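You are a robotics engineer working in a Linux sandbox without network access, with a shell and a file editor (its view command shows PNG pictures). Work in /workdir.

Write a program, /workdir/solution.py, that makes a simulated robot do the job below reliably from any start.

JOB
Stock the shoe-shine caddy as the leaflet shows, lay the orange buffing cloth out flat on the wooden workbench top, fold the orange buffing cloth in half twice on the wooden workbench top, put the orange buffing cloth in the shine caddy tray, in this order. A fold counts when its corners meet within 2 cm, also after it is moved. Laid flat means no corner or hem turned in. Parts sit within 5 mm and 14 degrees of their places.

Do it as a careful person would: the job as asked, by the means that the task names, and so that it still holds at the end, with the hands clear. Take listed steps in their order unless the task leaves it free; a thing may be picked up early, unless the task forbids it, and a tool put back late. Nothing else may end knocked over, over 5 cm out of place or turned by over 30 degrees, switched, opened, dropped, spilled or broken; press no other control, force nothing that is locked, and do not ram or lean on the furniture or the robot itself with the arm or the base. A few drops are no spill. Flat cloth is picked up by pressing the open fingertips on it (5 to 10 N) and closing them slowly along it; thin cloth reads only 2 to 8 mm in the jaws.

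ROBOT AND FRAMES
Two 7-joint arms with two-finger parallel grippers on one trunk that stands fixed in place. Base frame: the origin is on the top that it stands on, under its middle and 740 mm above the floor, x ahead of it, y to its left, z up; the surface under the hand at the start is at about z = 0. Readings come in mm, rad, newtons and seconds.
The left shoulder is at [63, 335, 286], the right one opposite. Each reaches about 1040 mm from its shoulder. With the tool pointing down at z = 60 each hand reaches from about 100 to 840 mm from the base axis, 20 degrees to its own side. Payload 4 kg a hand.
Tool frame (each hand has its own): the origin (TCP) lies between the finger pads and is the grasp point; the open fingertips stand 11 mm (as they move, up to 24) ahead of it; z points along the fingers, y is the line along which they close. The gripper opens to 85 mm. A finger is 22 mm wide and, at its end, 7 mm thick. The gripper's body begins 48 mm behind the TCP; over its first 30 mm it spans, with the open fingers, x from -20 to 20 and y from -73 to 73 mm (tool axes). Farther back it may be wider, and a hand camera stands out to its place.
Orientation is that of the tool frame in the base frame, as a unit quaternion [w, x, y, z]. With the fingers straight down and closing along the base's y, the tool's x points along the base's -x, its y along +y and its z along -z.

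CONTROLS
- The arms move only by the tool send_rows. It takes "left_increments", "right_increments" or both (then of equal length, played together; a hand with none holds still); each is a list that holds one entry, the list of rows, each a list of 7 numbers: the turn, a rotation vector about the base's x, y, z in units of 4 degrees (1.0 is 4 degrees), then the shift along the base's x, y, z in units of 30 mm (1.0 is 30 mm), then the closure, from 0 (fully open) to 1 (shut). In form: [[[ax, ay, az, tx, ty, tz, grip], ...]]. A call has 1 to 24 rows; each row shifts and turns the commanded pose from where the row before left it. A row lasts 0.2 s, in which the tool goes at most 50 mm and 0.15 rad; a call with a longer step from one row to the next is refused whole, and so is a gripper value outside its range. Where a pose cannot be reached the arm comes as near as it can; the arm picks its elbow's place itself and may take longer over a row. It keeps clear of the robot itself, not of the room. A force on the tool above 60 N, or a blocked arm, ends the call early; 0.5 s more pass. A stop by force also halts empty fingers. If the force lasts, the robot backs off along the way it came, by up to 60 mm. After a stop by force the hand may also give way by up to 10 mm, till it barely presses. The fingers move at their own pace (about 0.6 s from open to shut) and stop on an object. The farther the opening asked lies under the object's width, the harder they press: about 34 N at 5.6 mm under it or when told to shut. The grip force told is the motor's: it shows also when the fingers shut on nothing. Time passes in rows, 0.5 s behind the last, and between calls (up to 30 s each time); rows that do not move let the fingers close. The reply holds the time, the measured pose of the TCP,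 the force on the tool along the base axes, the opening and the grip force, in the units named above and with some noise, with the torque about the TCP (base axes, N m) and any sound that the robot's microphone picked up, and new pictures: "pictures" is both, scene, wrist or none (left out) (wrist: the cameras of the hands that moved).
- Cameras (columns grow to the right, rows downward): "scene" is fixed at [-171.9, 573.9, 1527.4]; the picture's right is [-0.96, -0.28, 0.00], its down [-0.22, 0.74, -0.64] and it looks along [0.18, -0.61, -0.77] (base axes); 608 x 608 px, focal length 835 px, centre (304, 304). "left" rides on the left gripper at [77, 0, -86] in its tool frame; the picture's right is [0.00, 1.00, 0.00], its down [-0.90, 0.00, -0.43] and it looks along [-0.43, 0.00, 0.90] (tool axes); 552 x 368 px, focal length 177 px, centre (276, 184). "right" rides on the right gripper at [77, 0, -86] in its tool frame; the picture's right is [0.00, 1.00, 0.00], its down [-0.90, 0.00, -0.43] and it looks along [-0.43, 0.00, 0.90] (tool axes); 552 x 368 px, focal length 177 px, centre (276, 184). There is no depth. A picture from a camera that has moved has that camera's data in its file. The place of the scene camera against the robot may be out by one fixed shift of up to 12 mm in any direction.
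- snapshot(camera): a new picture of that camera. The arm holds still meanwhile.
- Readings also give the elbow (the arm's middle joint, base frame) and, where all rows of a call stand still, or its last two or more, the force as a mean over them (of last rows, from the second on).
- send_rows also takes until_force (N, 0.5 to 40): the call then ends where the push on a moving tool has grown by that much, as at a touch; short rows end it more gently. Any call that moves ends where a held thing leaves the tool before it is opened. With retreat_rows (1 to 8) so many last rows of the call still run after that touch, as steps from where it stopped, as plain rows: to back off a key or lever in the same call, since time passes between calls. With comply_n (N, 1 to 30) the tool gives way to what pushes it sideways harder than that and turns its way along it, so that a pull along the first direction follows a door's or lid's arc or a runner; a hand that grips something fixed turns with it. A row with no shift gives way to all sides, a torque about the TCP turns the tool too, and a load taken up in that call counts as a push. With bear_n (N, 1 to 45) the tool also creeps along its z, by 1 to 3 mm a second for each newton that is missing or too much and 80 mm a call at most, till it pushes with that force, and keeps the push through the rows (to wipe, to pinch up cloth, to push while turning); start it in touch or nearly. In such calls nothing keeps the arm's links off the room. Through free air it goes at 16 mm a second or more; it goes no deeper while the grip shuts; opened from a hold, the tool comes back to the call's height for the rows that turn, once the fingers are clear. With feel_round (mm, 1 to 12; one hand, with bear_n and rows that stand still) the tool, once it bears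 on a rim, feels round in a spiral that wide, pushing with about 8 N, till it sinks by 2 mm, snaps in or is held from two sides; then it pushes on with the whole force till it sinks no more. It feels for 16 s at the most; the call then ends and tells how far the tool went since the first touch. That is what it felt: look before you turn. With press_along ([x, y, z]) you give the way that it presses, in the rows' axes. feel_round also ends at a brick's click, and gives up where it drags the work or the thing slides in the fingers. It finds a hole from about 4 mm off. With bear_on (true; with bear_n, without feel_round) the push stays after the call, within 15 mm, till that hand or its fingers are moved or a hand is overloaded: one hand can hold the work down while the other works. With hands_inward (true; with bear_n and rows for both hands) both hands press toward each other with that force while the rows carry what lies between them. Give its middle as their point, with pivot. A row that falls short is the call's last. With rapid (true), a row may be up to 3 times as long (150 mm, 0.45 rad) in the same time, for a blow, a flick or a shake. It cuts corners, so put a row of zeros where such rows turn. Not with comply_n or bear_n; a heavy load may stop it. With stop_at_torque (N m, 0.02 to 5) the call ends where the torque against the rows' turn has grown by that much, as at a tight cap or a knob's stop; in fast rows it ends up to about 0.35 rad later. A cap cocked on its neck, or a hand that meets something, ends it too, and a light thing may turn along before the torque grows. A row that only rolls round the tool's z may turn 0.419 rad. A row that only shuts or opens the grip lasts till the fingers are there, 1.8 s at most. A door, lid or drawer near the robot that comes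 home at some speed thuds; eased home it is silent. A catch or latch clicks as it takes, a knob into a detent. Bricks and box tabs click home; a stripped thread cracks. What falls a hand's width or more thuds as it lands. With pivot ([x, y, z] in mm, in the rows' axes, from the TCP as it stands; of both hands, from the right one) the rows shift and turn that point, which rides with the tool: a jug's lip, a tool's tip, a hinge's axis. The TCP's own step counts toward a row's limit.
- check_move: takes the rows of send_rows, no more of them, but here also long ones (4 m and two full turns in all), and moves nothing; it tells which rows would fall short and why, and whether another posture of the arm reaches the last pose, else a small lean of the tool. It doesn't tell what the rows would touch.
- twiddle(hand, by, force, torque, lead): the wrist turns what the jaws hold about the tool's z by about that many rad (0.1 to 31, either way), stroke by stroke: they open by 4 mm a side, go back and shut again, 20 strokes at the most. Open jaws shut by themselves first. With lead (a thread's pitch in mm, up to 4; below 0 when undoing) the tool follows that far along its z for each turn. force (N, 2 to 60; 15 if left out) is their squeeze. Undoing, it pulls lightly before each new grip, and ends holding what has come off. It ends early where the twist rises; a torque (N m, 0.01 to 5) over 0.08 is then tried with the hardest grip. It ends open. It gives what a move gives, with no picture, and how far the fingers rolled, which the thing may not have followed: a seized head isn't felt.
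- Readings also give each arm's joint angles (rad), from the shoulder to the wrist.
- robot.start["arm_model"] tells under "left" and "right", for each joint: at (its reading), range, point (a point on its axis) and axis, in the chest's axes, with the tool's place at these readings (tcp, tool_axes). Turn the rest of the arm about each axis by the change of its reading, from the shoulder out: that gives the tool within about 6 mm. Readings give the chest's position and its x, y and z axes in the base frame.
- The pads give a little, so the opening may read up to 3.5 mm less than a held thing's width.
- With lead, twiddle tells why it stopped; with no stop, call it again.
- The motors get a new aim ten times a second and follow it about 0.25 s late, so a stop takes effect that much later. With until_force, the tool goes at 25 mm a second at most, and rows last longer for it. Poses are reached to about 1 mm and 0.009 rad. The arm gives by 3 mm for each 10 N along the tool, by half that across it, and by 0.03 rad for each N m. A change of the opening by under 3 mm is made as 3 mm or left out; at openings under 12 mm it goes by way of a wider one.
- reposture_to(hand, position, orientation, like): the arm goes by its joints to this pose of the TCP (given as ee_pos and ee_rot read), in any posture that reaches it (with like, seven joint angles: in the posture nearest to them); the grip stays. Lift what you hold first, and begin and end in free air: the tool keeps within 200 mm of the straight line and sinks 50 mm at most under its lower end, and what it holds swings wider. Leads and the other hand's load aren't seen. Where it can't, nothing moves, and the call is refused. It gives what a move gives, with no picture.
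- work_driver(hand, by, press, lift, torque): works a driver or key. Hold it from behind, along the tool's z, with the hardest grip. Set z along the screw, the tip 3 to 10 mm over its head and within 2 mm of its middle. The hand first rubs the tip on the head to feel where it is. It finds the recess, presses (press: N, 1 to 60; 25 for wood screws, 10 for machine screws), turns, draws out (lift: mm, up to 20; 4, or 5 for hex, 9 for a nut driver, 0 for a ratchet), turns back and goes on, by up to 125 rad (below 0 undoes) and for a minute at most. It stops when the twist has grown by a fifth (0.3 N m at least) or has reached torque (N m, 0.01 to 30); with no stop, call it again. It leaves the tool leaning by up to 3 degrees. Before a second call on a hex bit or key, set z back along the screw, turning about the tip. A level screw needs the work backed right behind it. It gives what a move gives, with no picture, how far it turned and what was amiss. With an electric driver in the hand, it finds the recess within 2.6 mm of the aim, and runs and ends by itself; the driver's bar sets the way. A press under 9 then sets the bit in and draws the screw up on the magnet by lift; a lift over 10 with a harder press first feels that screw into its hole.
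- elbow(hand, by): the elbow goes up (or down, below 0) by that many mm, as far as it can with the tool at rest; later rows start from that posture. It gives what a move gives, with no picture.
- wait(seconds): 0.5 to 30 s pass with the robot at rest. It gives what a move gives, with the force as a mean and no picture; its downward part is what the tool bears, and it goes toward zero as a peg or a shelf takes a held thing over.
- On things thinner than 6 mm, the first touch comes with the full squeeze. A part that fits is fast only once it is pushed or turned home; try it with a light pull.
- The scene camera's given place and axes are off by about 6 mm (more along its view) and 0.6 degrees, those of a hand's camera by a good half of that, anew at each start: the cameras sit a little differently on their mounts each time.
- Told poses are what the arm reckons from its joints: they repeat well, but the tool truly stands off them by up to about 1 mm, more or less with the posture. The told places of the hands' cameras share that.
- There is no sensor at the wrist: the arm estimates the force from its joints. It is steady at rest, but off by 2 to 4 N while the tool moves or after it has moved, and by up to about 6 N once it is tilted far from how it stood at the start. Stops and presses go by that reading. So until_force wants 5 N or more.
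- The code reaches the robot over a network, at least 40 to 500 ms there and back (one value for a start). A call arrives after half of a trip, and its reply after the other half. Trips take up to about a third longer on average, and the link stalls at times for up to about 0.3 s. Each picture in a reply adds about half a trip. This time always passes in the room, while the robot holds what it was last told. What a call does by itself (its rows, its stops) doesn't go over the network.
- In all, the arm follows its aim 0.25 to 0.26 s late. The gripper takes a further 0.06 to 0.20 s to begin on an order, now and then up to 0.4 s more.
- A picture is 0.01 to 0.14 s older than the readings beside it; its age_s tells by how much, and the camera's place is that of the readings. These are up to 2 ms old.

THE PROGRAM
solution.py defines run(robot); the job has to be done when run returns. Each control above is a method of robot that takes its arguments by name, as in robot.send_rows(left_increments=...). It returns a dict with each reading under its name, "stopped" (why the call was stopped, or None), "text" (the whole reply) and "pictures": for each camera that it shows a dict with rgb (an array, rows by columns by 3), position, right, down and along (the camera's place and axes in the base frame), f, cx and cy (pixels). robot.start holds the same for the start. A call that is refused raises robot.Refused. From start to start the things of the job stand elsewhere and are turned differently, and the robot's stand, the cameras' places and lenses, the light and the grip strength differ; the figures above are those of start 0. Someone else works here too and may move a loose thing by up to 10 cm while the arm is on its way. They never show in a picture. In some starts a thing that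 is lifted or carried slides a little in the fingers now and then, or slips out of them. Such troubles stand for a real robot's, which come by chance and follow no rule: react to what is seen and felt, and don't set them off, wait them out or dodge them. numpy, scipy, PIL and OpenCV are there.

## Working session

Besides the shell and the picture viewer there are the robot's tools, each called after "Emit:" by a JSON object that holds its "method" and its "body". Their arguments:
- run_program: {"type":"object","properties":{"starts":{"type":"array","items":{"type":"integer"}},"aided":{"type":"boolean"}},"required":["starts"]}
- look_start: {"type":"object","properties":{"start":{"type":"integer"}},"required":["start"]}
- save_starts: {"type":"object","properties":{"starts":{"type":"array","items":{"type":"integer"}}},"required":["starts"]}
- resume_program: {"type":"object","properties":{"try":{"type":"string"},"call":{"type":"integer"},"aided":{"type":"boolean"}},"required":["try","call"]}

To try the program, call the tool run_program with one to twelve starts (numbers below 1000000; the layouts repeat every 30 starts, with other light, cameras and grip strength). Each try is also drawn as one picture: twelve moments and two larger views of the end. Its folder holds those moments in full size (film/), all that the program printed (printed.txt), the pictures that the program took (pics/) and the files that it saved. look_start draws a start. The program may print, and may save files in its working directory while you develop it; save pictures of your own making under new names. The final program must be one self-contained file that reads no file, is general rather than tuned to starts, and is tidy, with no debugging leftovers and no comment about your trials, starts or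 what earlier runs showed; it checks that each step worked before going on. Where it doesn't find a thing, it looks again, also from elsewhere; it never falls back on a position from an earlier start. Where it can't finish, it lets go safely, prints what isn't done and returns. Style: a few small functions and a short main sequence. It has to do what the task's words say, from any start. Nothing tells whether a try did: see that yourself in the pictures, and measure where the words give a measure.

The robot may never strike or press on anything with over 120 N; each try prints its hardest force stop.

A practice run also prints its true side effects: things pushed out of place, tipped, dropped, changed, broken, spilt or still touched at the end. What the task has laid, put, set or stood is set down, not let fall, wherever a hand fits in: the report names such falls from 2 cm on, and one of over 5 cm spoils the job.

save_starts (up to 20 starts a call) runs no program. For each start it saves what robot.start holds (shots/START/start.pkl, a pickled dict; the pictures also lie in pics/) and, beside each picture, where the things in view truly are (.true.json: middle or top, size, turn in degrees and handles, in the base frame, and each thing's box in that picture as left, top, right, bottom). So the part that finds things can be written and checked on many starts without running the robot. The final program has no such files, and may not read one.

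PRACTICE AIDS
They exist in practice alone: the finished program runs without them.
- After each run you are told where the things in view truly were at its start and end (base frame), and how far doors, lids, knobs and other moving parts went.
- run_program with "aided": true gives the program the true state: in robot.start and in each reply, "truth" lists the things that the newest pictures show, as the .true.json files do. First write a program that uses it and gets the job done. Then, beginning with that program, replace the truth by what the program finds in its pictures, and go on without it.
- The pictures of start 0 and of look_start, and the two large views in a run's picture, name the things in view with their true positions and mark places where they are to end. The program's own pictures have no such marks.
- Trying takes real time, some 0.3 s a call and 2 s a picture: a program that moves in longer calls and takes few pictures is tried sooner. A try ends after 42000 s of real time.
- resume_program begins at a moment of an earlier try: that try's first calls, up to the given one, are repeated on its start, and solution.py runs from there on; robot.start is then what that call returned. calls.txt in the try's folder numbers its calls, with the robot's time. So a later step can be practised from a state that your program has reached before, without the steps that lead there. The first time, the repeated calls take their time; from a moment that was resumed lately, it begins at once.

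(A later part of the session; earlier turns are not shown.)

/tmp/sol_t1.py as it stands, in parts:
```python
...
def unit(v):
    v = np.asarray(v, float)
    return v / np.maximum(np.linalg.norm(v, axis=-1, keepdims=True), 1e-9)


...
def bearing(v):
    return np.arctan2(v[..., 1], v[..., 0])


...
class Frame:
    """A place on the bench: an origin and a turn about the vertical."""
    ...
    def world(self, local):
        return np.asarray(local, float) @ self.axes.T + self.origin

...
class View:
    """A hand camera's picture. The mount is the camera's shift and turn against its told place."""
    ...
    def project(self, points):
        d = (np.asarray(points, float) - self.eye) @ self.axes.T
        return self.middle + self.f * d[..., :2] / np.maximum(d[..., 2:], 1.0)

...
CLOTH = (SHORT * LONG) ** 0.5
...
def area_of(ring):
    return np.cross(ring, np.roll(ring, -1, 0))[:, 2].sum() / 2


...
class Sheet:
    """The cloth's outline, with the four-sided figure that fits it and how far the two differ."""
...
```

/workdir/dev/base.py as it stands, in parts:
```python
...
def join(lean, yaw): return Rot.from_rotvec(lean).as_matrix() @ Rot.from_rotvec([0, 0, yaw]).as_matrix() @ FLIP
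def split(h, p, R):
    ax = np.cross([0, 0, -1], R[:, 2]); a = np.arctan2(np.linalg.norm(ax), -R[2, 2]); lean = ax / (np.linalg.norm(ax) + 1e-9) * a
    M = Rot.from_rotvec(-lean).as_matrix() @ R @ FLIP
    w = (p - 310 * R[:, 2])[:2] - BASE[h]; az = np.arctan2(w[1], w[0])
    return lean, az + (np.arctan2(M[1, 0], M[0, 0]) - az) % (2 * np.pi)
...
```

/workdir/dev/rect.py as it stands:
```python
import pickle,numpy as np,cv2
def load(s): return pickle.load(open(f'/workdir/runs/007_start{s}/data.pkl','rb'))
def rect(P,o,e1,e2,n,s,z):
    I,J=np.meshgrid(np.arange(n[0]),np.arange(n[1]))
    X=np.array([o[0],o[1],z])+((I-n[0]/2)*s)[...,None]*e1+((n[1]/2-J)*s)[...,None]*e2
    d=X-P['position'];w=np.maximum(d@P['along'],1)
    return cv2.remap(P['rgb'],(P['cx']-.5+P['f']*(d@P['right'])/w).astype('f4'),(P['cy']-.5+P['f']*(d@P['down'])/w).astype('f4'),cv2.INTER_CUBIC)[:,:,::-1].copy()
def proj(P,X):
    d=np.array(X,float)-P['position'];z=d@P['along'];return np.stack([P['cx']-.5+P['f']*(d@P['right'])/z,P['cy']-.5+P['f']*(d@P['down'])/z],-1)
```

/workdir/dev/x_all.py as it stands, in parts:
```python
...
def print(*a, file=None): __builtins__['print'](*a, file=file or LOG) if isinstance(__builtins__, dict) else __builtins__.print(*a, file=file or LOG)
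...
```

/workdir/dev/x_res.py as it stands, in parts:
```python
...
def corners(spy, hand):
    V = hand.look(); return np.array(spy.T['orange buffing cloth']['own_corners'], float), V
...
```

```bash
cd /workdir; cat dev/p2_arm.py; ls runs | tail -30; cat dev/un.py dev/ug.py
```

```text
# ---------------------------------------------------------------- arms

HOVER = 310.0
RESTS = {'left': (60, 15, 430, 0.6), 'right': (290, -480, 390, 2.5)}
LEANS = np.r_[[0 * UP], 0.22 * heading(np.arange(6) * np.pi / 3), 0.46 * heading((np.arange(8) + 0.5) * np.pi / 4)]


class Unfinished(Exception):
    """A step of the job could not be done."""


def require(done, otherwise):
    if not done:
        raise Unfinished(otherwise)


def pointing(yaw, pitch=0.0):
    """Tool axes with the fingers down and the camera behind them as seen along yaw.

    A pitch above zero swings the fingers away from the camera's side.
    """
    return turn(times(yaw, UP)) @ turn(times(pitch, [0, -1, 0])) @ np.diag([-1.0, 1.0, -1.0])


def tip_ahead(gap):
    """How far the fingertips stand ahead of the TCP."""
    return 24 - 13 * (gap / OPEN) ** 2.4


def hand_balls(gap):
    """Balls (x, y, z, radius in the tool frame) that fill the hand."""
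    finger = [(x, 3.5, z, 3.7) for x in (-7.5, 7.5) for z in (-3.7, -15)]
    finger += [(0, 7, -33, 12), (0, 13, -50, 15), (0, 11, -73, 20)]
    fingers = [(x, side * (gap / 2 + y), tip_ahead(gap) + z, r) for x, y, z, r in finger for side in (-1, 1)]
    fingers += [(0, side * y, z, 9) for y, z in ((55 + 0.08 * gap, -63 - 0.28 * gap), (41 + 0.28 * gap, -45 - 0.22 * gap)) for side in (-1, 1)]
    body = [(0, 0, -88, 40), (0, 0, -130, 43), (0, 0, -190, 48), (0, 0, -250, 48), (0, 0, -HAND, 56), (50, 0, -105, 18),
            (86, 0, -102, 26), (52, 26, -165, 27), (52, -26, -165, 27), (-48, 0, -118, 20)]
    return np.array(fingers + body, float)


class Hand:
    """One arm, with its latest readings. Methods that take a pose also take arrays of poses."""

    def __init__(self, robot, side):
        self.robot, self.side, self.model, self.walls = robot, side, robot.start['arm_model'][side], [SLAB]
        self.shoulder = robot.start['chest position'] + at_height(self.model['point'][0], 0)
        self.mount, self.rest = np.zeros(6), (np.array(RESTS[side][:3], float), pointing(RESTS[side][3]))
        self.read(robot.start)
        self.opening = OPEN

    def read(self, reply):
        self.pos = np.array(reply[self.side + '_ee_pos'], float)
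        self.rot = Rotation.from_quat(np.roll(reply[self.side + '_ee_rot'], -1)).as_matrix()
        self.gap, self.force = reply[self.side + '_finger_gap'], np.array(reply[self.side + '_contact_force'], float)
        self.joints, self.time = reply[self.side + '_joint angles'], reply['time_s']

    def raise_elbow(self):
        """Brings an elbow that has strayed to the side back to the top."""
        if abs(self.joints[2]) > 0.22:
            with suppress(self.robot.Refused):
                self.read(self.robot.elbow(hand=self.side, by=60))

    def look(self):
        return View(self.robot.snapshot(camera=self.side)['pictures'][self.side], self.pos, self.rot, self.gap, self.mount)

    def posture(self, pos, rot):
        """The elbow, the joint angles and the room left to the arm's limits, with the elbow at its highest."""
        out = pos - HAND * rot[..., 2] - self.shoulder
        span, azimuth = np.linalg.norm(out, axis=-1), bearing(out)
        shoulder = arccos(out[..., 2] / span) - arccos((UPPER_ARM ** 2 + span ** 2 - FOREARM ** 2) / (2 * UPPER_ARM * span))
        upper = times(np.sin(shoulder), heading(azimuth)) + times(np.cos(shoulder), UP)
        fore, across = unit(out - UPPER_ARM * upper), heading(azimuth + np.pi / 2)
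        hinge = np.cross(fore, rot[..., 2])
        swivel = np.arctan2(dot(hinge, np.cross(across, fore)), dot(hinge, across))
        bend, twist = arccos(dot(fore, rot[..., 2])), np.arctan2(dot(hinge, rot[..., 0]), -dot(hinge, rot[..., 1]))
        inward, sideways = bend * np.cos(swivel), bend * np.sin(swivel)
        sideways = np.sign(sideways) * np.maximum(abs(sideways) - 0.3, 0)  # the elbow takes up a small sideways bend
        flip = np.where(-inward > abs(sideways), -1, 1)
        roll = np.arctan2(flip * sideways, flip * inward)
        twist = wrapped(twist + swivel - roll)
        angles = np.min([2.04 - bend, 3.05 - abs(twist), shoulder + 0.45], axis=0)
        joints = [azimuth, shoulder, 0 * span, arccos(dot(upper, fore)), roll, flip * bend, twist]
        return self.shoulder + UPPER_ARM * upper, np.stack(joints, -1), np.min([span - 243, 730 - span, 150 * angles], axis=0)

    def elbows(self, path):
        """Where the elbow drifts while the tool follows a path, the joints turning as little as they can."""
        joints, model, elbows = np.array(self.joints, float), self.model, []
        for goal, aim in path + path[-1:]:
            origin, rot, points, axes = self.robot.start['chest position'], np.eye(3), [], []
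            for axis, point, angle in zip(model['axis'], model['point'], joints - model['at']):
                points, axes = points + [origin + rot @ point], axes + [rot @ axis]
                rot = turn(angle * axes[-1]) @ rot
                origin = points[-1] - rot @ point
            pos, rot = origin + rot @ model['tcp'], rot @ np.transpose(model['tool_axes'])
            slopes = np.c_[np.cross(axes, pos - points), np.multiply(axes, 300)]
            joints += slopes @ np.linalg.solve(slopes.T @ slopes + 100 * np.eye(6), np.r_[goal - pos, 300 * between(rot, aim)])
            joints = np.clip(joints, *np.transpose(model['range']))
            elbows.append(points[3])
        return np.array(elbows)

    def balls(self, pos, rot, gap):
        """The centres and the radii of balls that fill the hand and the arm."""
        hand, elbow, wrist = hand_balls(gap), self.posture(pos, rot)[0], pos - HAND * rot[..., 2]
        arm = [wrist + k / 4 * (elbow - wrist) for k in (1, 2, 3, 4)] + [elbow + k / 5 * (self.shoulder - elbow) for k in (1, 2, 3)]
        centres = hand[:, :3] @ np.swapaxes(rot, -1, -2) + pos[..., None, :]
        return np.concatenate([centres, np.stack(arm, -2)], -2), np.r_[hand[:, 3], 56, 56, 56, 70, 56, 56, 56]

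    def room(self, pos, rot, gap, solids):
        """The least room that a pose leaves, to the arm's limits or to the solids."""
        return np.minimum(self.posture(pos, rot)[2], clearance(*self.balls(pos, rot, gap), solids))

    def eased(self, point, rot, solids, ahead=0.0, gap=OPEN):
        """The pose that puts the place so far ahead of the TCP on the point, leant to gain room; and that room."""
        rots = turn(LEANS) @ rot[..., None, :, :]
        room = self.room(point[..., None, :] - ahead * rots[..., 2], rots, gap, solids)
        best = (np.minimum(room, 25) - 20 * np.linalg.norm(LEANS, axis=1)).argmax(-1)[..., None]
        rot = np.take_along_axis(rots, best[..., None, None], -3)[..., 0, :, :]
        return point - ahead * rot[..., 2], rot, np.take_along_axis(room, best, -1)[..., 0]

    def rests(self):
        return np.linalg.norm(self.pos - self.rest[0]) < 20

    def at_rest(self):
        return Solid(self.rest[0] + 180 * UP, [85, 0, 205])

    def way(self, start, goal, shares):
        """Poses on the straight way; the turn about the vertical goes the way round that the wrist can follow."""
        ends = []
        for pos, rot in (start, goal):
            lean = unit(np.cross(-UP, rot[:, 2])) * arccos(-rot[2, 2])
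            about = np.pi + self.posture(pos, rot)[1][[0, 6]].sum()
            ends.append(np.r_[pos, lean, about + wrapped(bearing(-turn(-lean) @ rot[:, 0]) - about)])
        states = ends[0] + np.outer(shares, ends[1] - ends[0])
        return list(zip(states[:, :3], turn(states[:, 3:6]) @ pointing(states[:, 6])))


def rows_for(paths, openings):
    return {hand.side + '_increments': [[
        [*np.degrees(between(a[1], b[1])) / 4, *(b[0] - a[0]) / 30, float(np.clip(1 - opening / OPEN, 0, 1))]
        for a, b, opening in zip([(hand.pos, hand.rot)] + path, path, openings[hand])]] for hand, path in paths.items()}


def send(paths, openings, **options):
    """Plays one pose and one opening a row. Returns False if the hands did not get to the end."""
    hands = list(paths)
    for first in range(0, len(paths[hands[0]]), 24):
        part, opening = ({hand: rows[hand][first:first + 24] for hand in hands} for rows in (paths, openings))
        reply = hands[0].robot.send_rows(**rows_for(part, opening), **options)
        for hand in hands:
            hand.read(reply)
            hand.opening = opening[hand][-1]
        if reply['stopped'] or any(np.linalg.norm(hand.pos - part[hand][-1][0]) > 12
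                                   or np.linalg.norm(between(hand.rot, part[hand][-1][1])) > 0.09 for hand in hands):
            return False
    return True


def paths_through(goals, step, angle):
    paths = {hand: [(hand.pos, hand.rot)] for hand in goals[0]}
    for goal in goals:
        rows = 1
        for hand, path in paths.items():
            fine = hand.way(path[-1], goal[hand], np.linspace(0, 1, 11))
            rows = max(rows, np.linalg.norm(fine[-1][0] - fine[0][0]) / step,
                       10 * max(np.linalg.norm(between(a[1], b[1])) for a, b in zip(fine, fine[1:])) / angle)
        for hand, path in paths.items():
            path += hand.way(path[-1], goal[hand], np.linspace(0, 1, int(np.ceil(rows)) + 1)[1:])
    return {hand: path[1:] for hand, path in paths.items()}


def move(*goals, step=42, angle=0.125, **options):
    """Takes the hands through the goals, each a dict of hand to pose. Returns whether they got there."""
    paths = paths_through(goals, step, angle)
    return send(paths, {hand: [hand.opening] * len(path) for hand, path in paths.items()}, **options)


def can_move(*goals):
    """Whether the arms can follow the goals, with their elbows clear of the walls."""
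    for hand, path in paths_through(goals, 20, 0.07).items():
        room = clearance(hand.elbows(path)[:, None], 80, hand.walls)
        if room.min() < min(room[0] - 3, 0):
            return False
    paths = paths_through(goals, 1000, 1.5)
    robot = next(iter(paths)).robot
    try:
        reply = robot.check_move(**rows_for(paths, {hand: [hand.opening] * len(path) for hand, path in paths.items()}))
    except robot.Refused:
        return False
    return 'would fall short' not in reply['text']


def grip(hands, opening, rows=1, **options):
    """Brings the fingers to an opening."""
    return send({hand: [(hand.pos, hand.rot)] * rows for hand in hands},
                {hand: np.linspace(hand.opening, opening, rows + 1)[1:] for hand in hands}, **options)


def shift(hands, by, **options):
    return move({hand: (hand.pos + by, hand.rot) for hand in hands}, **options)


def rise(hands, solids):
    low = [hand for hand in hands if hand.pos[2] < HOVER - 10]
    return not low or move({hand: hand.eased(at_height(hand.pos, HOVER), hand.rot, solids, gap=hand.opening)[:2] for hand in low})


def swing(hand, pos, rot):
    """Goes to a pose high over the bench and takes up the posture with the elbow at its highest."""
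    like = hand.posture(pos, rot)[1] * np.where(np.arange(7) % 2, 1, hand.model['axis'][0][2])
    try:
        hand.read(hand.robot.reposture_to(hand=hand.side, position=pos.tolist(), like=like.tolist(),
                                          orientation=np.roll(Rotation.from_matrix(rot).as_quat(), 1).tolist()))
    except hand.robot.Refused:
        return can_move({hand: (pos, rot)}) and move({hand: (pos, rot)})
    return np.linalg.norm(hand.pos - pos) < 6


def stand_by(hand):
    """Takes a hand out of the way, to its own side."""
    return hand.rests() or swing(hand, *hand.rest)


def take_places(hands, poses):
    """Swings the hands to their poses or out of the way; if they cannot pass each other, by way of their rests.

    With a wall at its back, the left arm has no room to swing round the right one.
    """
    def go(hand):
        return swing(hand, *poses[hand]) if hand in poses else stand_by(hand)

    (left, right), order = hands, sorted(hands[::-1], key=lambda hand: hand in poses)
    if clearance(left.shoulder[None], 250, left.walls) < 0 and (left in poses or not left.rests()) and stand_by(right):
        order = hands
    if all(map(go, order)):
        return True
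    for hand in hands + hands:
        stand_by(hand)
    return all(map(go, order))


def poses_along(hand, poses):
    """The places and the axes of the tool at short steps along a way."""
    steps = [step for a, b in zip(poses, poses[1:]) for step in hand.way(a, b, np.linspace(0, 1, 13))]
    return tuple(np.array(values) for values in zip(*steps))


def travel(hand, pose, solids, high=False):
    """Takes a hand to a pose, over whatever stands between. By the high way the arm also takes up its best posture."""
    for up in () if high else (0, 60, 130):
        way = [(at_height(pos, max(hand.pos[2], pose[0][2]) + up), rot) for pos, rot in ((hand.pos, hand.rot), pose)]
        goals = [{hand: step} for step in way + [pose]]
        if hand.room(*poses_along(hand, way), hand.opening, solids).min() > 12 and can_move(*goals):
            return move(*goals)
    over = [hand.eased(at_height(pos, max(pos[2], HOVER)), rot, solids)[:2] for pos, rot in ((hand.pos, hand.rot), pose)]
    return move({hand: over[0]}) and swing(hand, *over[1]) and move({hand: pose})


def look_from(hand, point, yaw, solids, high=False):
    """Takes a picture from the point, or from as much higher as it takes to have room."""
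    hand.opening = OPEN
    for up in (0, 40, 80, 140, 220):
        pos, rot, room = hand.eased(point + UP * up, pointing(yaw), solids)
        if room > 4 and travel(hand, (pos, rot), solids, high):
            break
    return hand.look()


class Solid:
    """A box, or a cylinder about its own z whose half sizes are (radius, 0, half its length)."""

    def __init__(self, centre, half, axes=np.eye(3)):
        self.centre, self.half, self.axes = np.array(centre, float), np.array(half, float), axes

    def distance(self, points):
        x, y, z = np.abs(np.tensordot(self.axes, points - self.centre, (0, -1)))
        x, y = (np.hypot(x, y), 0 * y - 1e3) if self.half[1] == 0 else (x, y)
        x, y, z = x - self.half[0], y - self.half[1], z - self.half[2]
        outside = np.sqrt(np.maximum(x, 0) ** 2 + np.maximum(y, 0) ** 2 + np.maximum(z, 0) ** 2)
        return outside + np.minimum(np.maximum(np.maximum(x, y), z), 0)


SLAB = Solid([0, 0, -500], [3000, 3000, 500])


def clearance(centres, radii, solids):
    return np.min([(solid.distance(centres) - radii).min(-1) for solid in solids], axis=0)


def apart(a, b):
    """The room between two arms, each given by its balls."""
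    (centres_a, radii_a), (centres_b, radii_b) = ((centres[..., radii > 10, :], radii[radii > 10]) for centres, radii in (a, b))
    distance = np.linalg.norm(centres_a[..., None, :] - centres_b[..., None, :, :], axis=-1)
    return (distance - radii_a[:, None] - radii_b).min((-1, -2))


def robot_solids(hands):
    """The mast between the arms, and the arms' pedestals."""
    mast = [Solid([0, 0, 48], [50, 0, 48]), Solid([-18, 0, 106], [88, 30, 16]),
            Solid([-106, 0, 500], [20, 0, 410], turn([0, -0.265, 0]))]
    return mast + [Solid(at_height(hand.shoulder, 170), [48, 0, 170]) for hand in hands]
057_start36
057_start37
057_start40
057_start42
057_start8
058_start35
058_start37
058_start43
058_start44
058_start45
058_start46
058_start47
058_start48
058_start52
058_start54
058_start59
058_start62
059_start9
060_start63
060_start64
060_start65
060_start66
060_start67
060_start68
060_start69
060_start70
060_start71
060_start72
060_start73
060_start74
# un.py RUN : sheets from the pictures of an un-aided run
from lib import *
for d in sorted(glob.glob(f'/workdir/runs/{sys.argv[1]}_start*')):
    n=int(d.split('start')[1]); hands,b=bench_of(2 if n%30 in LAYOUT_B else 1)
    calls=[l.split() for l in open(d+'/calls.txt') if l[0].isdigit()]; T={int(c[0]):(float(c[1]),c[3]) for c in calls}
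    snaps=[k for k in sorted(T) if T[k][1]=='snapshot']; files=sorted([f for f in glob.glob(d+'/pics/*_right.json') if '/000_' not in f],key=lambda f:int(f.split('/')[-1].split('_')[0]))
    out=[]; V=[]
    for k,f in zip(snaps,files):
        p={a:np.array(v) if isinstance(v,list) else v for a,v in json.load(open(f)).items()}; p['rgb']=cv2.imread(f[:-4]+'png')[:,:,::-1].copy()
        rot=np.array([p['right'],p['down'],p['along']]).T@np.array([[0,1,0],[-.903,0,-.43],[-.43,0,.903]]); pos=p['position']-rot@[77,0,-86]
        if len(V)<3: V.append(View(p,pos,rot,85,np.zeros(6))); b.wood=wood_tone(V); continue
        if T[k-1][1]!='reposture_to' and abs(p['position'][2]-525)>6: continue
        v=View(p,pos,rot,36,np.zeros(6)); ring=cloth_outline(v,b)
        if ring is None: continue
        S=Sheet(ring); N=260; s=1.7 if p['position'][2]>450 else 1.1
        I,J=np.meshgrid(np.arange(N),np.arange(N)); X=np.stack([(I-N/2)*s,(N/2-J)*s,I*0],-1)@b.caddy.axes.T+S.middle
        out.append(dict(call=k,t=T[k][0],ring=ring,h=p['position'][2],file=f,im=sample(p['rgb'],v.project(X))[:,:,::-1].copy(),kinds=''.join(T[j][1][0] for j in range(([0]+snaps)[snaps.index(k)]+1,k))))
    pickle.dump(out,open(f'/tmp/un_{sys.argv[1]}_{n}.pkl','wb'))
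    print(n,len(out),' '.join((f'[{i}]' if i%10==0 else '')+str(round(100*area_of(e['ring'])/CLOTH**2)) for i,e in enumerate(out)))
# ug.py out cols scale RUN:start:first:last
from lib import *
ims=[]; cols=int(sys.argv[2]); sc=float(sys.argv[3])
for a in sys.argv[4:]:
    R,n,i0,i1=a.split(':'); D=pickle.load(open(f'/tmp/un_{R}_{n}.pkl','rb'))
    for i in range(int(i0),min(int(i1)+1,len(D))):
        im=cv2.resize(D[i]['im'],None,fx=sc,fy=sc,interpolation=cv2.INTER_AREA if sc<1 else cv2.INTER_CUBIC)
        cv2.putText(im,f"{i}:{round(100*area_of(D[i]['ring'])/CLOTH**2)}",(2,im.shape[0]-4),0,.45,(255,255,255),1); ims.append(im)
ims+=[ims[0]*0]*(-len(ims)%cols); cv2.imwrite(sys.argv[1],np.vstack([np.hstack(ims[i:i+cols]) for i in range(0,len(ims),cols)]))
```

```bash
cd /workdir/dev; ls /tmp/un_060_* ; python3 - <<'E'
from lib import *
for n in range(63,75):
    D=pickle.load(open(f'/tmp/un_060_{n}.pkl','rb'))
    print(n,len(D),round(D[-1]['t']),' '.join((f'[{i}]' if i%10==0 else '')+str(round(100*area_of(e['ring'])/CLOTH**2)) for i,e in enumerate(D)))
E
cat ../runs/060_start68/printed.txt; ls ../runs/060_start68 ../runs/060_start68/film
```

```text
/tmp/un_060_63.pkl
/tmp/un_060_64.pkl
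/tmp/un_060_65.pkl
/tmp/un_060_66.pkl
/tmp/un_060_67.pkl
/tmp/un_060_68.pkl
/tmp/un_060_69.pkl
/tmp/un_060_70.pkl
/tmp/un_060_71.pkl
/tmp/un_060_72.pkl
/tmp/un_060_73.pkl
/tmp/un_060_74.pkl
63 149 7019 [0]20 32 45 45 61 61 66 65 90 97 [10]96 87 88 87 88 93 94 94 79 82 [20]82 82 83 83 83 90 96 97 97 91 [30]95 94 91 95 95 80 87 87 83 87 [40]87 95 97 98 98 91 96 97 93 96 [50]97 49 47 41 40 40 34 27 27 27 [60]39 56 57 69 72 79 22 30 73 85 [70]86 89 91 93 93 93 95 96 82 94 [80]95 96 96 43 43 47 47 51 51 30 [90]49 49 50 50 49 49 49 49 32 38 [100]39 79 73 87 95 95 91 94 94 91 [110]96 96 80 87 87 88 88 88 89 88 [120]86 97 97 98 98 99 50 50 50 47 [130]47 47 47 47 47 49 49 52 52 54 [140]52 52 50 50 51 42 60 59 57
64 18 1388 [0]22 31 53 52 68 68 71 71 90 95 [10]95 49 48 47 24 25 24 24
65 105 5323 [0]18 17 22 29 27 26 33 40 41 39 [10]38 41 41 85 87 91 93 92 93 93 [20]93 92 93 92 87 90 90 88 90 89 [30]70 70 83 87 86 87 87 87 83 92 [40]92 88 92 92 90 92 92 92 92 92 [50]95 47 47 46 24 24 24 11 15 20 [60]20 25 25 28 18 19 28 29 29 47 [70]47 48 48 67 76 82 88 92 93 93 [80]48 47 45 15 14 14 25 25 27 25 [90]32 58 58 59 77 86 94 94 48 48 [100]47 23 23 23 22
66 18 1305 [0]20 19 18 35 68 67 66 75 76 91 [10]96 49 48 24 24 24 24 23
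67 41 2551 [0]16 27 27 51 76 75 73 65 82 83 [10]83 88 92 95 95 49 49 47 24 25 [20]24 22 26 21 37 43 42 63 63 89 [30]92 95 96 98 50 50 45 24 25 24 [40]23
68 24 1638 [0]17 25 25 33 45 44 64 64 84 86 [10]86 79 80 80 89 91 93 47 47 46 [20]24 24 24 23
69 133 7304 [0]20 38 58 32 34 34 34 49 41 79 [10]81 84 84 82 83 80 87 86 70 70 [20]78 73 75 80 83 83 80 84 83 77 [30]81 83 83 79 81 82 81 76 81 80 [40]73 77 84 83 81 83 83 72 22 38 [50]48 48 79 84 83 89 89 82 86 91 [60]91 85 93 94 93 87 94 94 62 75 [70]86 89 93 95 96 89 90 86 93 95 [80]95 88 90 89 82 95 94 36 36 35 [90]26 32 79 94 90 94 94 94 95 94 [100]93 34 42 42 53 54 31 23 23 31 [110]30 32 31 32 40 39 76 78 84 84 [120]89 89 77 79 80 82 83 83 84 84 [130]83 85 85
70 72 4211 [0]17 17 29 39 38 68 66 31 31 58 [10]57 70 73 81 84 89 90 30 31 40 [20]41 82 90 91 88 91 91 85 85 74 [30]73 73 75 75 76 76 76 77 77 78 [40]78 79 78 87 93 94 94 85 87 88 [50]88 88 87 87 88 90 91 92 92 92 [60]92 88 89 92 91 47 47 43 24 24 [70]23 23
71 36 1747 [0]17 17 21 22 32 37 37 91 91 93 [10]47 47 44 25 25 25 34 35 36 41 [20]41 48 48 54 54 90 90 92 93 48 [30]47 44 23 24 23 22
72 123 7016 [0]21 18 53 47 79 79 79 82 75 85 [10]88 89 88 88 88 82 82 85 83 89 [20]89 90 90 89 90 81 84 86 91 90 [30]90 90 90 90 81 87 87 88 88 87 [40]88 86 89 90 90 91 90 89 90 89 [50]83 86 89 90 91 91 91 90 81 85 [60]87 87 87 88 87 88 87 80 28 27 [70]31 54 54 92 94 96 98 100 99 100 [80]100 99 100 89 92 93 88 89 90 90 [90]86 88 88 95 97 97 82 84 84 83 [100]85 87 89 94 97 96 95 96 98 100 [110]99 100 100 98 99 94 96 97 96 98 [120]98 99 96
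73 50 2786 [0]18 18 34 34 47 47 71 75 75 91 [10]92 95 95 95 96 82 87 89 88 88 [20]83 21 21 20 20 30 50 50 30 30 [30]33 33 75 82 87 87 87 88 91 93 [40]94 95 95 49 48 47 24 25 24 23
74 18 1271 [0]20 27 22 36 52 51 90 92 96 96 [10]97 49 49 48 24 25 24 23
The caddy is stocked, and the folded cloth lies in its tray.
../runs/060_start68:
calls.txt
film
film.png
pics
printed.txt
solution.py

../runs/060_start68/film:
00_0s.png
01_57s.png
02_95s.png
03_158s.png
04_256s.png
05_409s.png
06_567s.png
07_793s.png
08_979s.png
09_1219s.png
10_1435s.png
11_1764s.png
```

```bash
cd /workdir/dev; python3 ug.py /tmp/g1.png 12 0.62 060:63:8:56 060:63:120:148; cat ../runs/060_start63/printed.txt
```

```text
Beginning again, since the second fold did not come off.
Not done: the cloth does not lie flat, and it is not folded and in the tray.
```

View /tmp/g1.png

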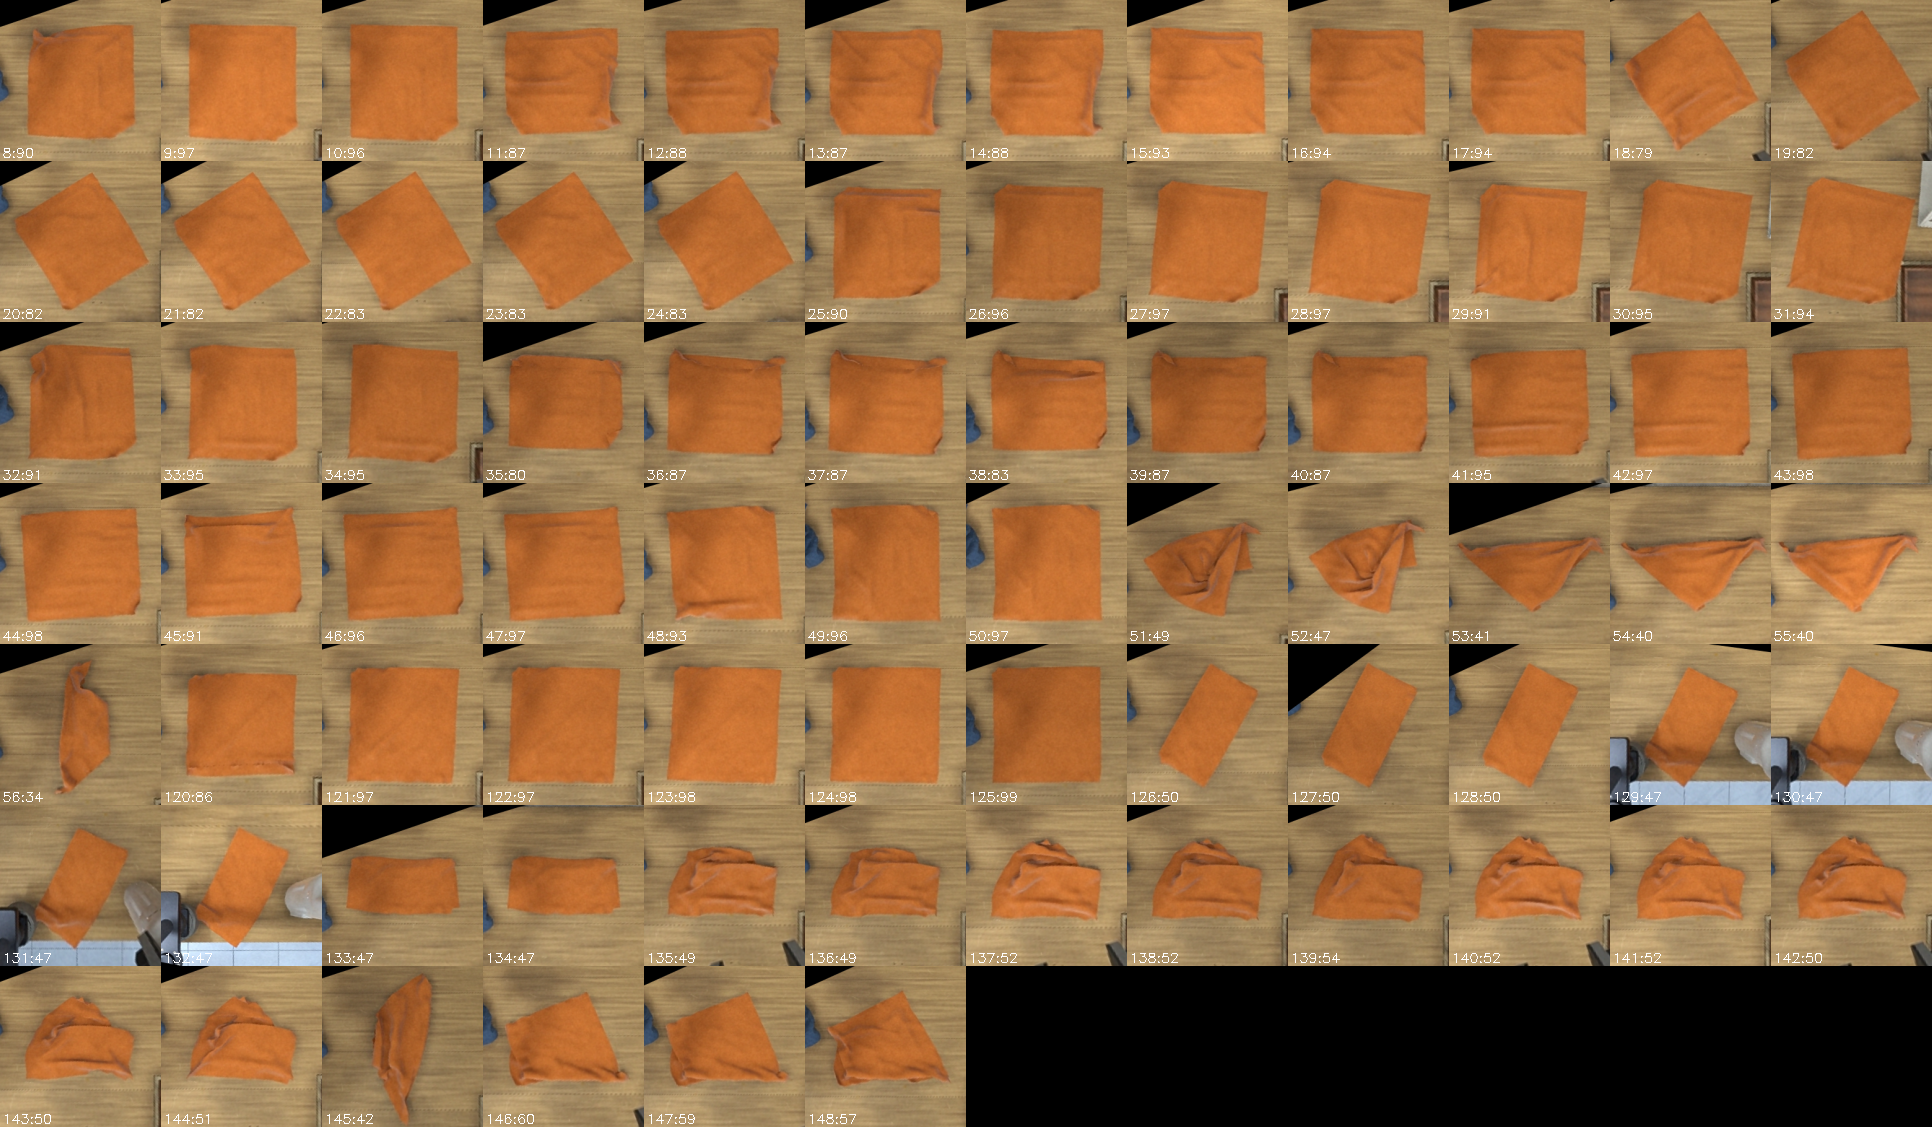

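```bash
cd /workdir/dev; python3 - <<'E'
from lib import *
D=pickle.load(open(f'/tmp/un_060_63.pkl','rb'))
for i in range(125,136): print(i,D[i]['call'],D[i]['t'],D[i]['kinds'],D[i]['ring'].mean(0).round(),D[i]['h'])
a,b=D[126]['call'],D[129]['call']
for l in open('/workdir/runs/060_start63/calls.txt'):
    if l[0].isdigit() and a<=int(l.split()[0])<=b: print(l.rstrip()[:200])
E
head -3 /workdir/runs/060_start63/calls.txt
```

```text
125 2479 6282.2 rcsssssssr [ 454. -186.    3.] 525.5
126 2495 6346.0 rrcssssssssssrr [ 391. -201.    3.] 525.6
127 2506 6363.6 rcsssssssr [ 373. -191.    3.] 475.2
128 2508 6365.9 r [ 371. -191.    3.] 475.5
129 2524 6397.6 rrcssssssssssrr [  94. -168.    3.] 517.5
130 2540 6428.7 rrcssssssssssrr [  93. -170.    3.] 517.5
131 2550 6453.6 rcssssssr [  93. -169.    3.] 524.6
132 2552 6459.6 r [  96. -163.    3.] 524.7
133 2574 6522.7 rrcssssssssssssssssrr [ 523. -198.    3.] 524.9
134 2576 6524.5 r [ 523. -198.    3.] 524.7
135 2599 6588.3 rrcsssssesssssssssssrr [ 367. -219.    3.] 524.6
2495 6346.0 s snapshot
2496 6348.9 s reposture_to
2497 6349.0 s check_move
2498 6351.6 s send_rows
2499 6353.0 s send_rows
2500 6354.3 s send_rows
2501 6355.5 s send_rows
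2502 6356.6 s send_rows
2503 6358.0 s send_rows
2504 6360.0 s send_rows
2505 6363.5 s reposture_to
2506 6363.6 s snapshot
2507 6365.8 s reposture_to
2508 6365.9 s snapshot
2509 6369.7 s reposture_to
2510 6372.7 s reposture_to
2511 6372.8 s check_move
2512 6375.4 s send_rows
2513 6376.8 s send_rows
2514 6377.8 s send_rows
2515 6378.8 s send_rows
2516 6379.8 s send_rows
2517 6381.5 s send_rows
2518 6383.3 s send_rows
2519 6385.1 s send_rows
2520 6386.1 s send_rows
2521 6388.1 s send_rows
2522 6391.6 s reposture_to
2523 6397.5 s reposture_to
2524 6397.6 s snapshot
1 1.2 s send_rows
2 5.5 s reposture_to
3 6.2 s send_rows
```

```bash
cd /workdir/dev; cat lib.py | head -60; cat > uz.py <<'E'
# uz.py out cols RUN:start:first:last : zoom on the bluntest corner
from lib import *
ims=[]; cols=int(sys.argv[2])
for a in sys.argv[3:]:
    R,n,i0,i1=a.split(':'); D=pickle.load(open(f'/tmp/un_{R}_{n}.pkl','rb'))
    for i in range(int(i0),min(int(i1)+1,len(D))):
        e=D[i]; S=Sheet(e['ring']); f=e['file']
        p={a:np.array(v) if isinstance(v,list) else v for a,v in json.load(open(f)).items()}; p['rgb']=cv2.imread(f[:-4]+'png')[:,:,::-1].copy()
        rot=np.array([p['right'],p['down'],p['along']]).T@np.array([[0,1,0],[-.903,0,-.43],[-.43,0,.903]]); pos=p['position']-rot@[77,0,-86]
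        v=View(p,pos,rot,36,np.zeros(6)); k=S.blunt.argmax(); c=S.corners[k]; d=unit(S.middle-c); F=Frame(*(c+35*d)[:2],bearing(d)+np.pi/2)
        N=200; I,J=np.meshgrid(np.arange(N),np.arange(N)); X=F.world(np.stack([(I-N/2)*.7,(N/2-J)*.7,I*0+3],-1))
        uv=v.project(X).astype(np.float32); im=cv2.remap(p['rgb'],uv[...,0],uv[...,1],cv2.INTER_CUBIC)[:,:,::-1].copy()
        cv2.putText(im,f"{i}: b{S.blunt[k]:.0f} t{e['t']:.0f} c{e['call']}",(2,N-4),0,.45,(255,255,255),1); ims.append(im)
ims+=[ims[0]*0]*(-len(ims)%cols); cv2.imwrite(sys.argv[1],np.vstack([np.hstack(ims[i:i+cols]) for i in range(0,len(ims),cols)]))
E
python3 uz.py /tmp/g1.png 9 060:63:8:17 060:63:25:50
```

```text
import pickle, sys, os
_src = ''.join(open(f'/workdir/dev/{p}.py').read() for p in ('p0_head','p1_view','p2_arm','p3_find','p4_stock','p4b_leaflet','p5_cloth'))
exec(_src)
def r0(x): return np.round(np.asarray(x, float)).astype(int).tolist()
def r1(x): return np.round(np.asarray(x, float), 1).tolist()
def note(*a): pass
import glob, json
from rect import load
class Stub:
    def __init__(s, n): s.start = pickle.load(open(f'/workdir/shots/{n}/start.pkl', 'rb'))
def truth_of(n):
    T = {}
    for f in glob.glob(f'/workdir/shots/{n}/pics/*.true.json'):
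        t = json.load(open(f)); T.update({x['name']: x for x in (t if isinstance(t, list) else t.get('things'))})
    return T
def frame_of(t): return Frame(*t['centre'][:2], np.radians(t['yaw']))
LAYOUT_B = (2, 6, 12, 22, 24, 29)
def bench_of(n):
    m = n if n in (1,2,3,6,12,14,16,18,20,22,23,26) else 2 if n in LAYOUT_B else 1
    D, T = load(m); hands = [Hand(Stub(n), s) for s in ('left', 'right')]
    v = [View(d['pic'], d['pos'], d['rot'] if np.shape(d['rot']) == (3, 3) else Rotation.from_quat(np.roll(d['rot'], -1)).as_matrix(), 85, np.zeros(6)) for d in D if d['side'] == 'right']
    return hands, Bench(hands, v, wood_tone(v), frame_of(T['wooden shine caddy']), frame_of(truth_of(n)['caddy leaflet']))
```

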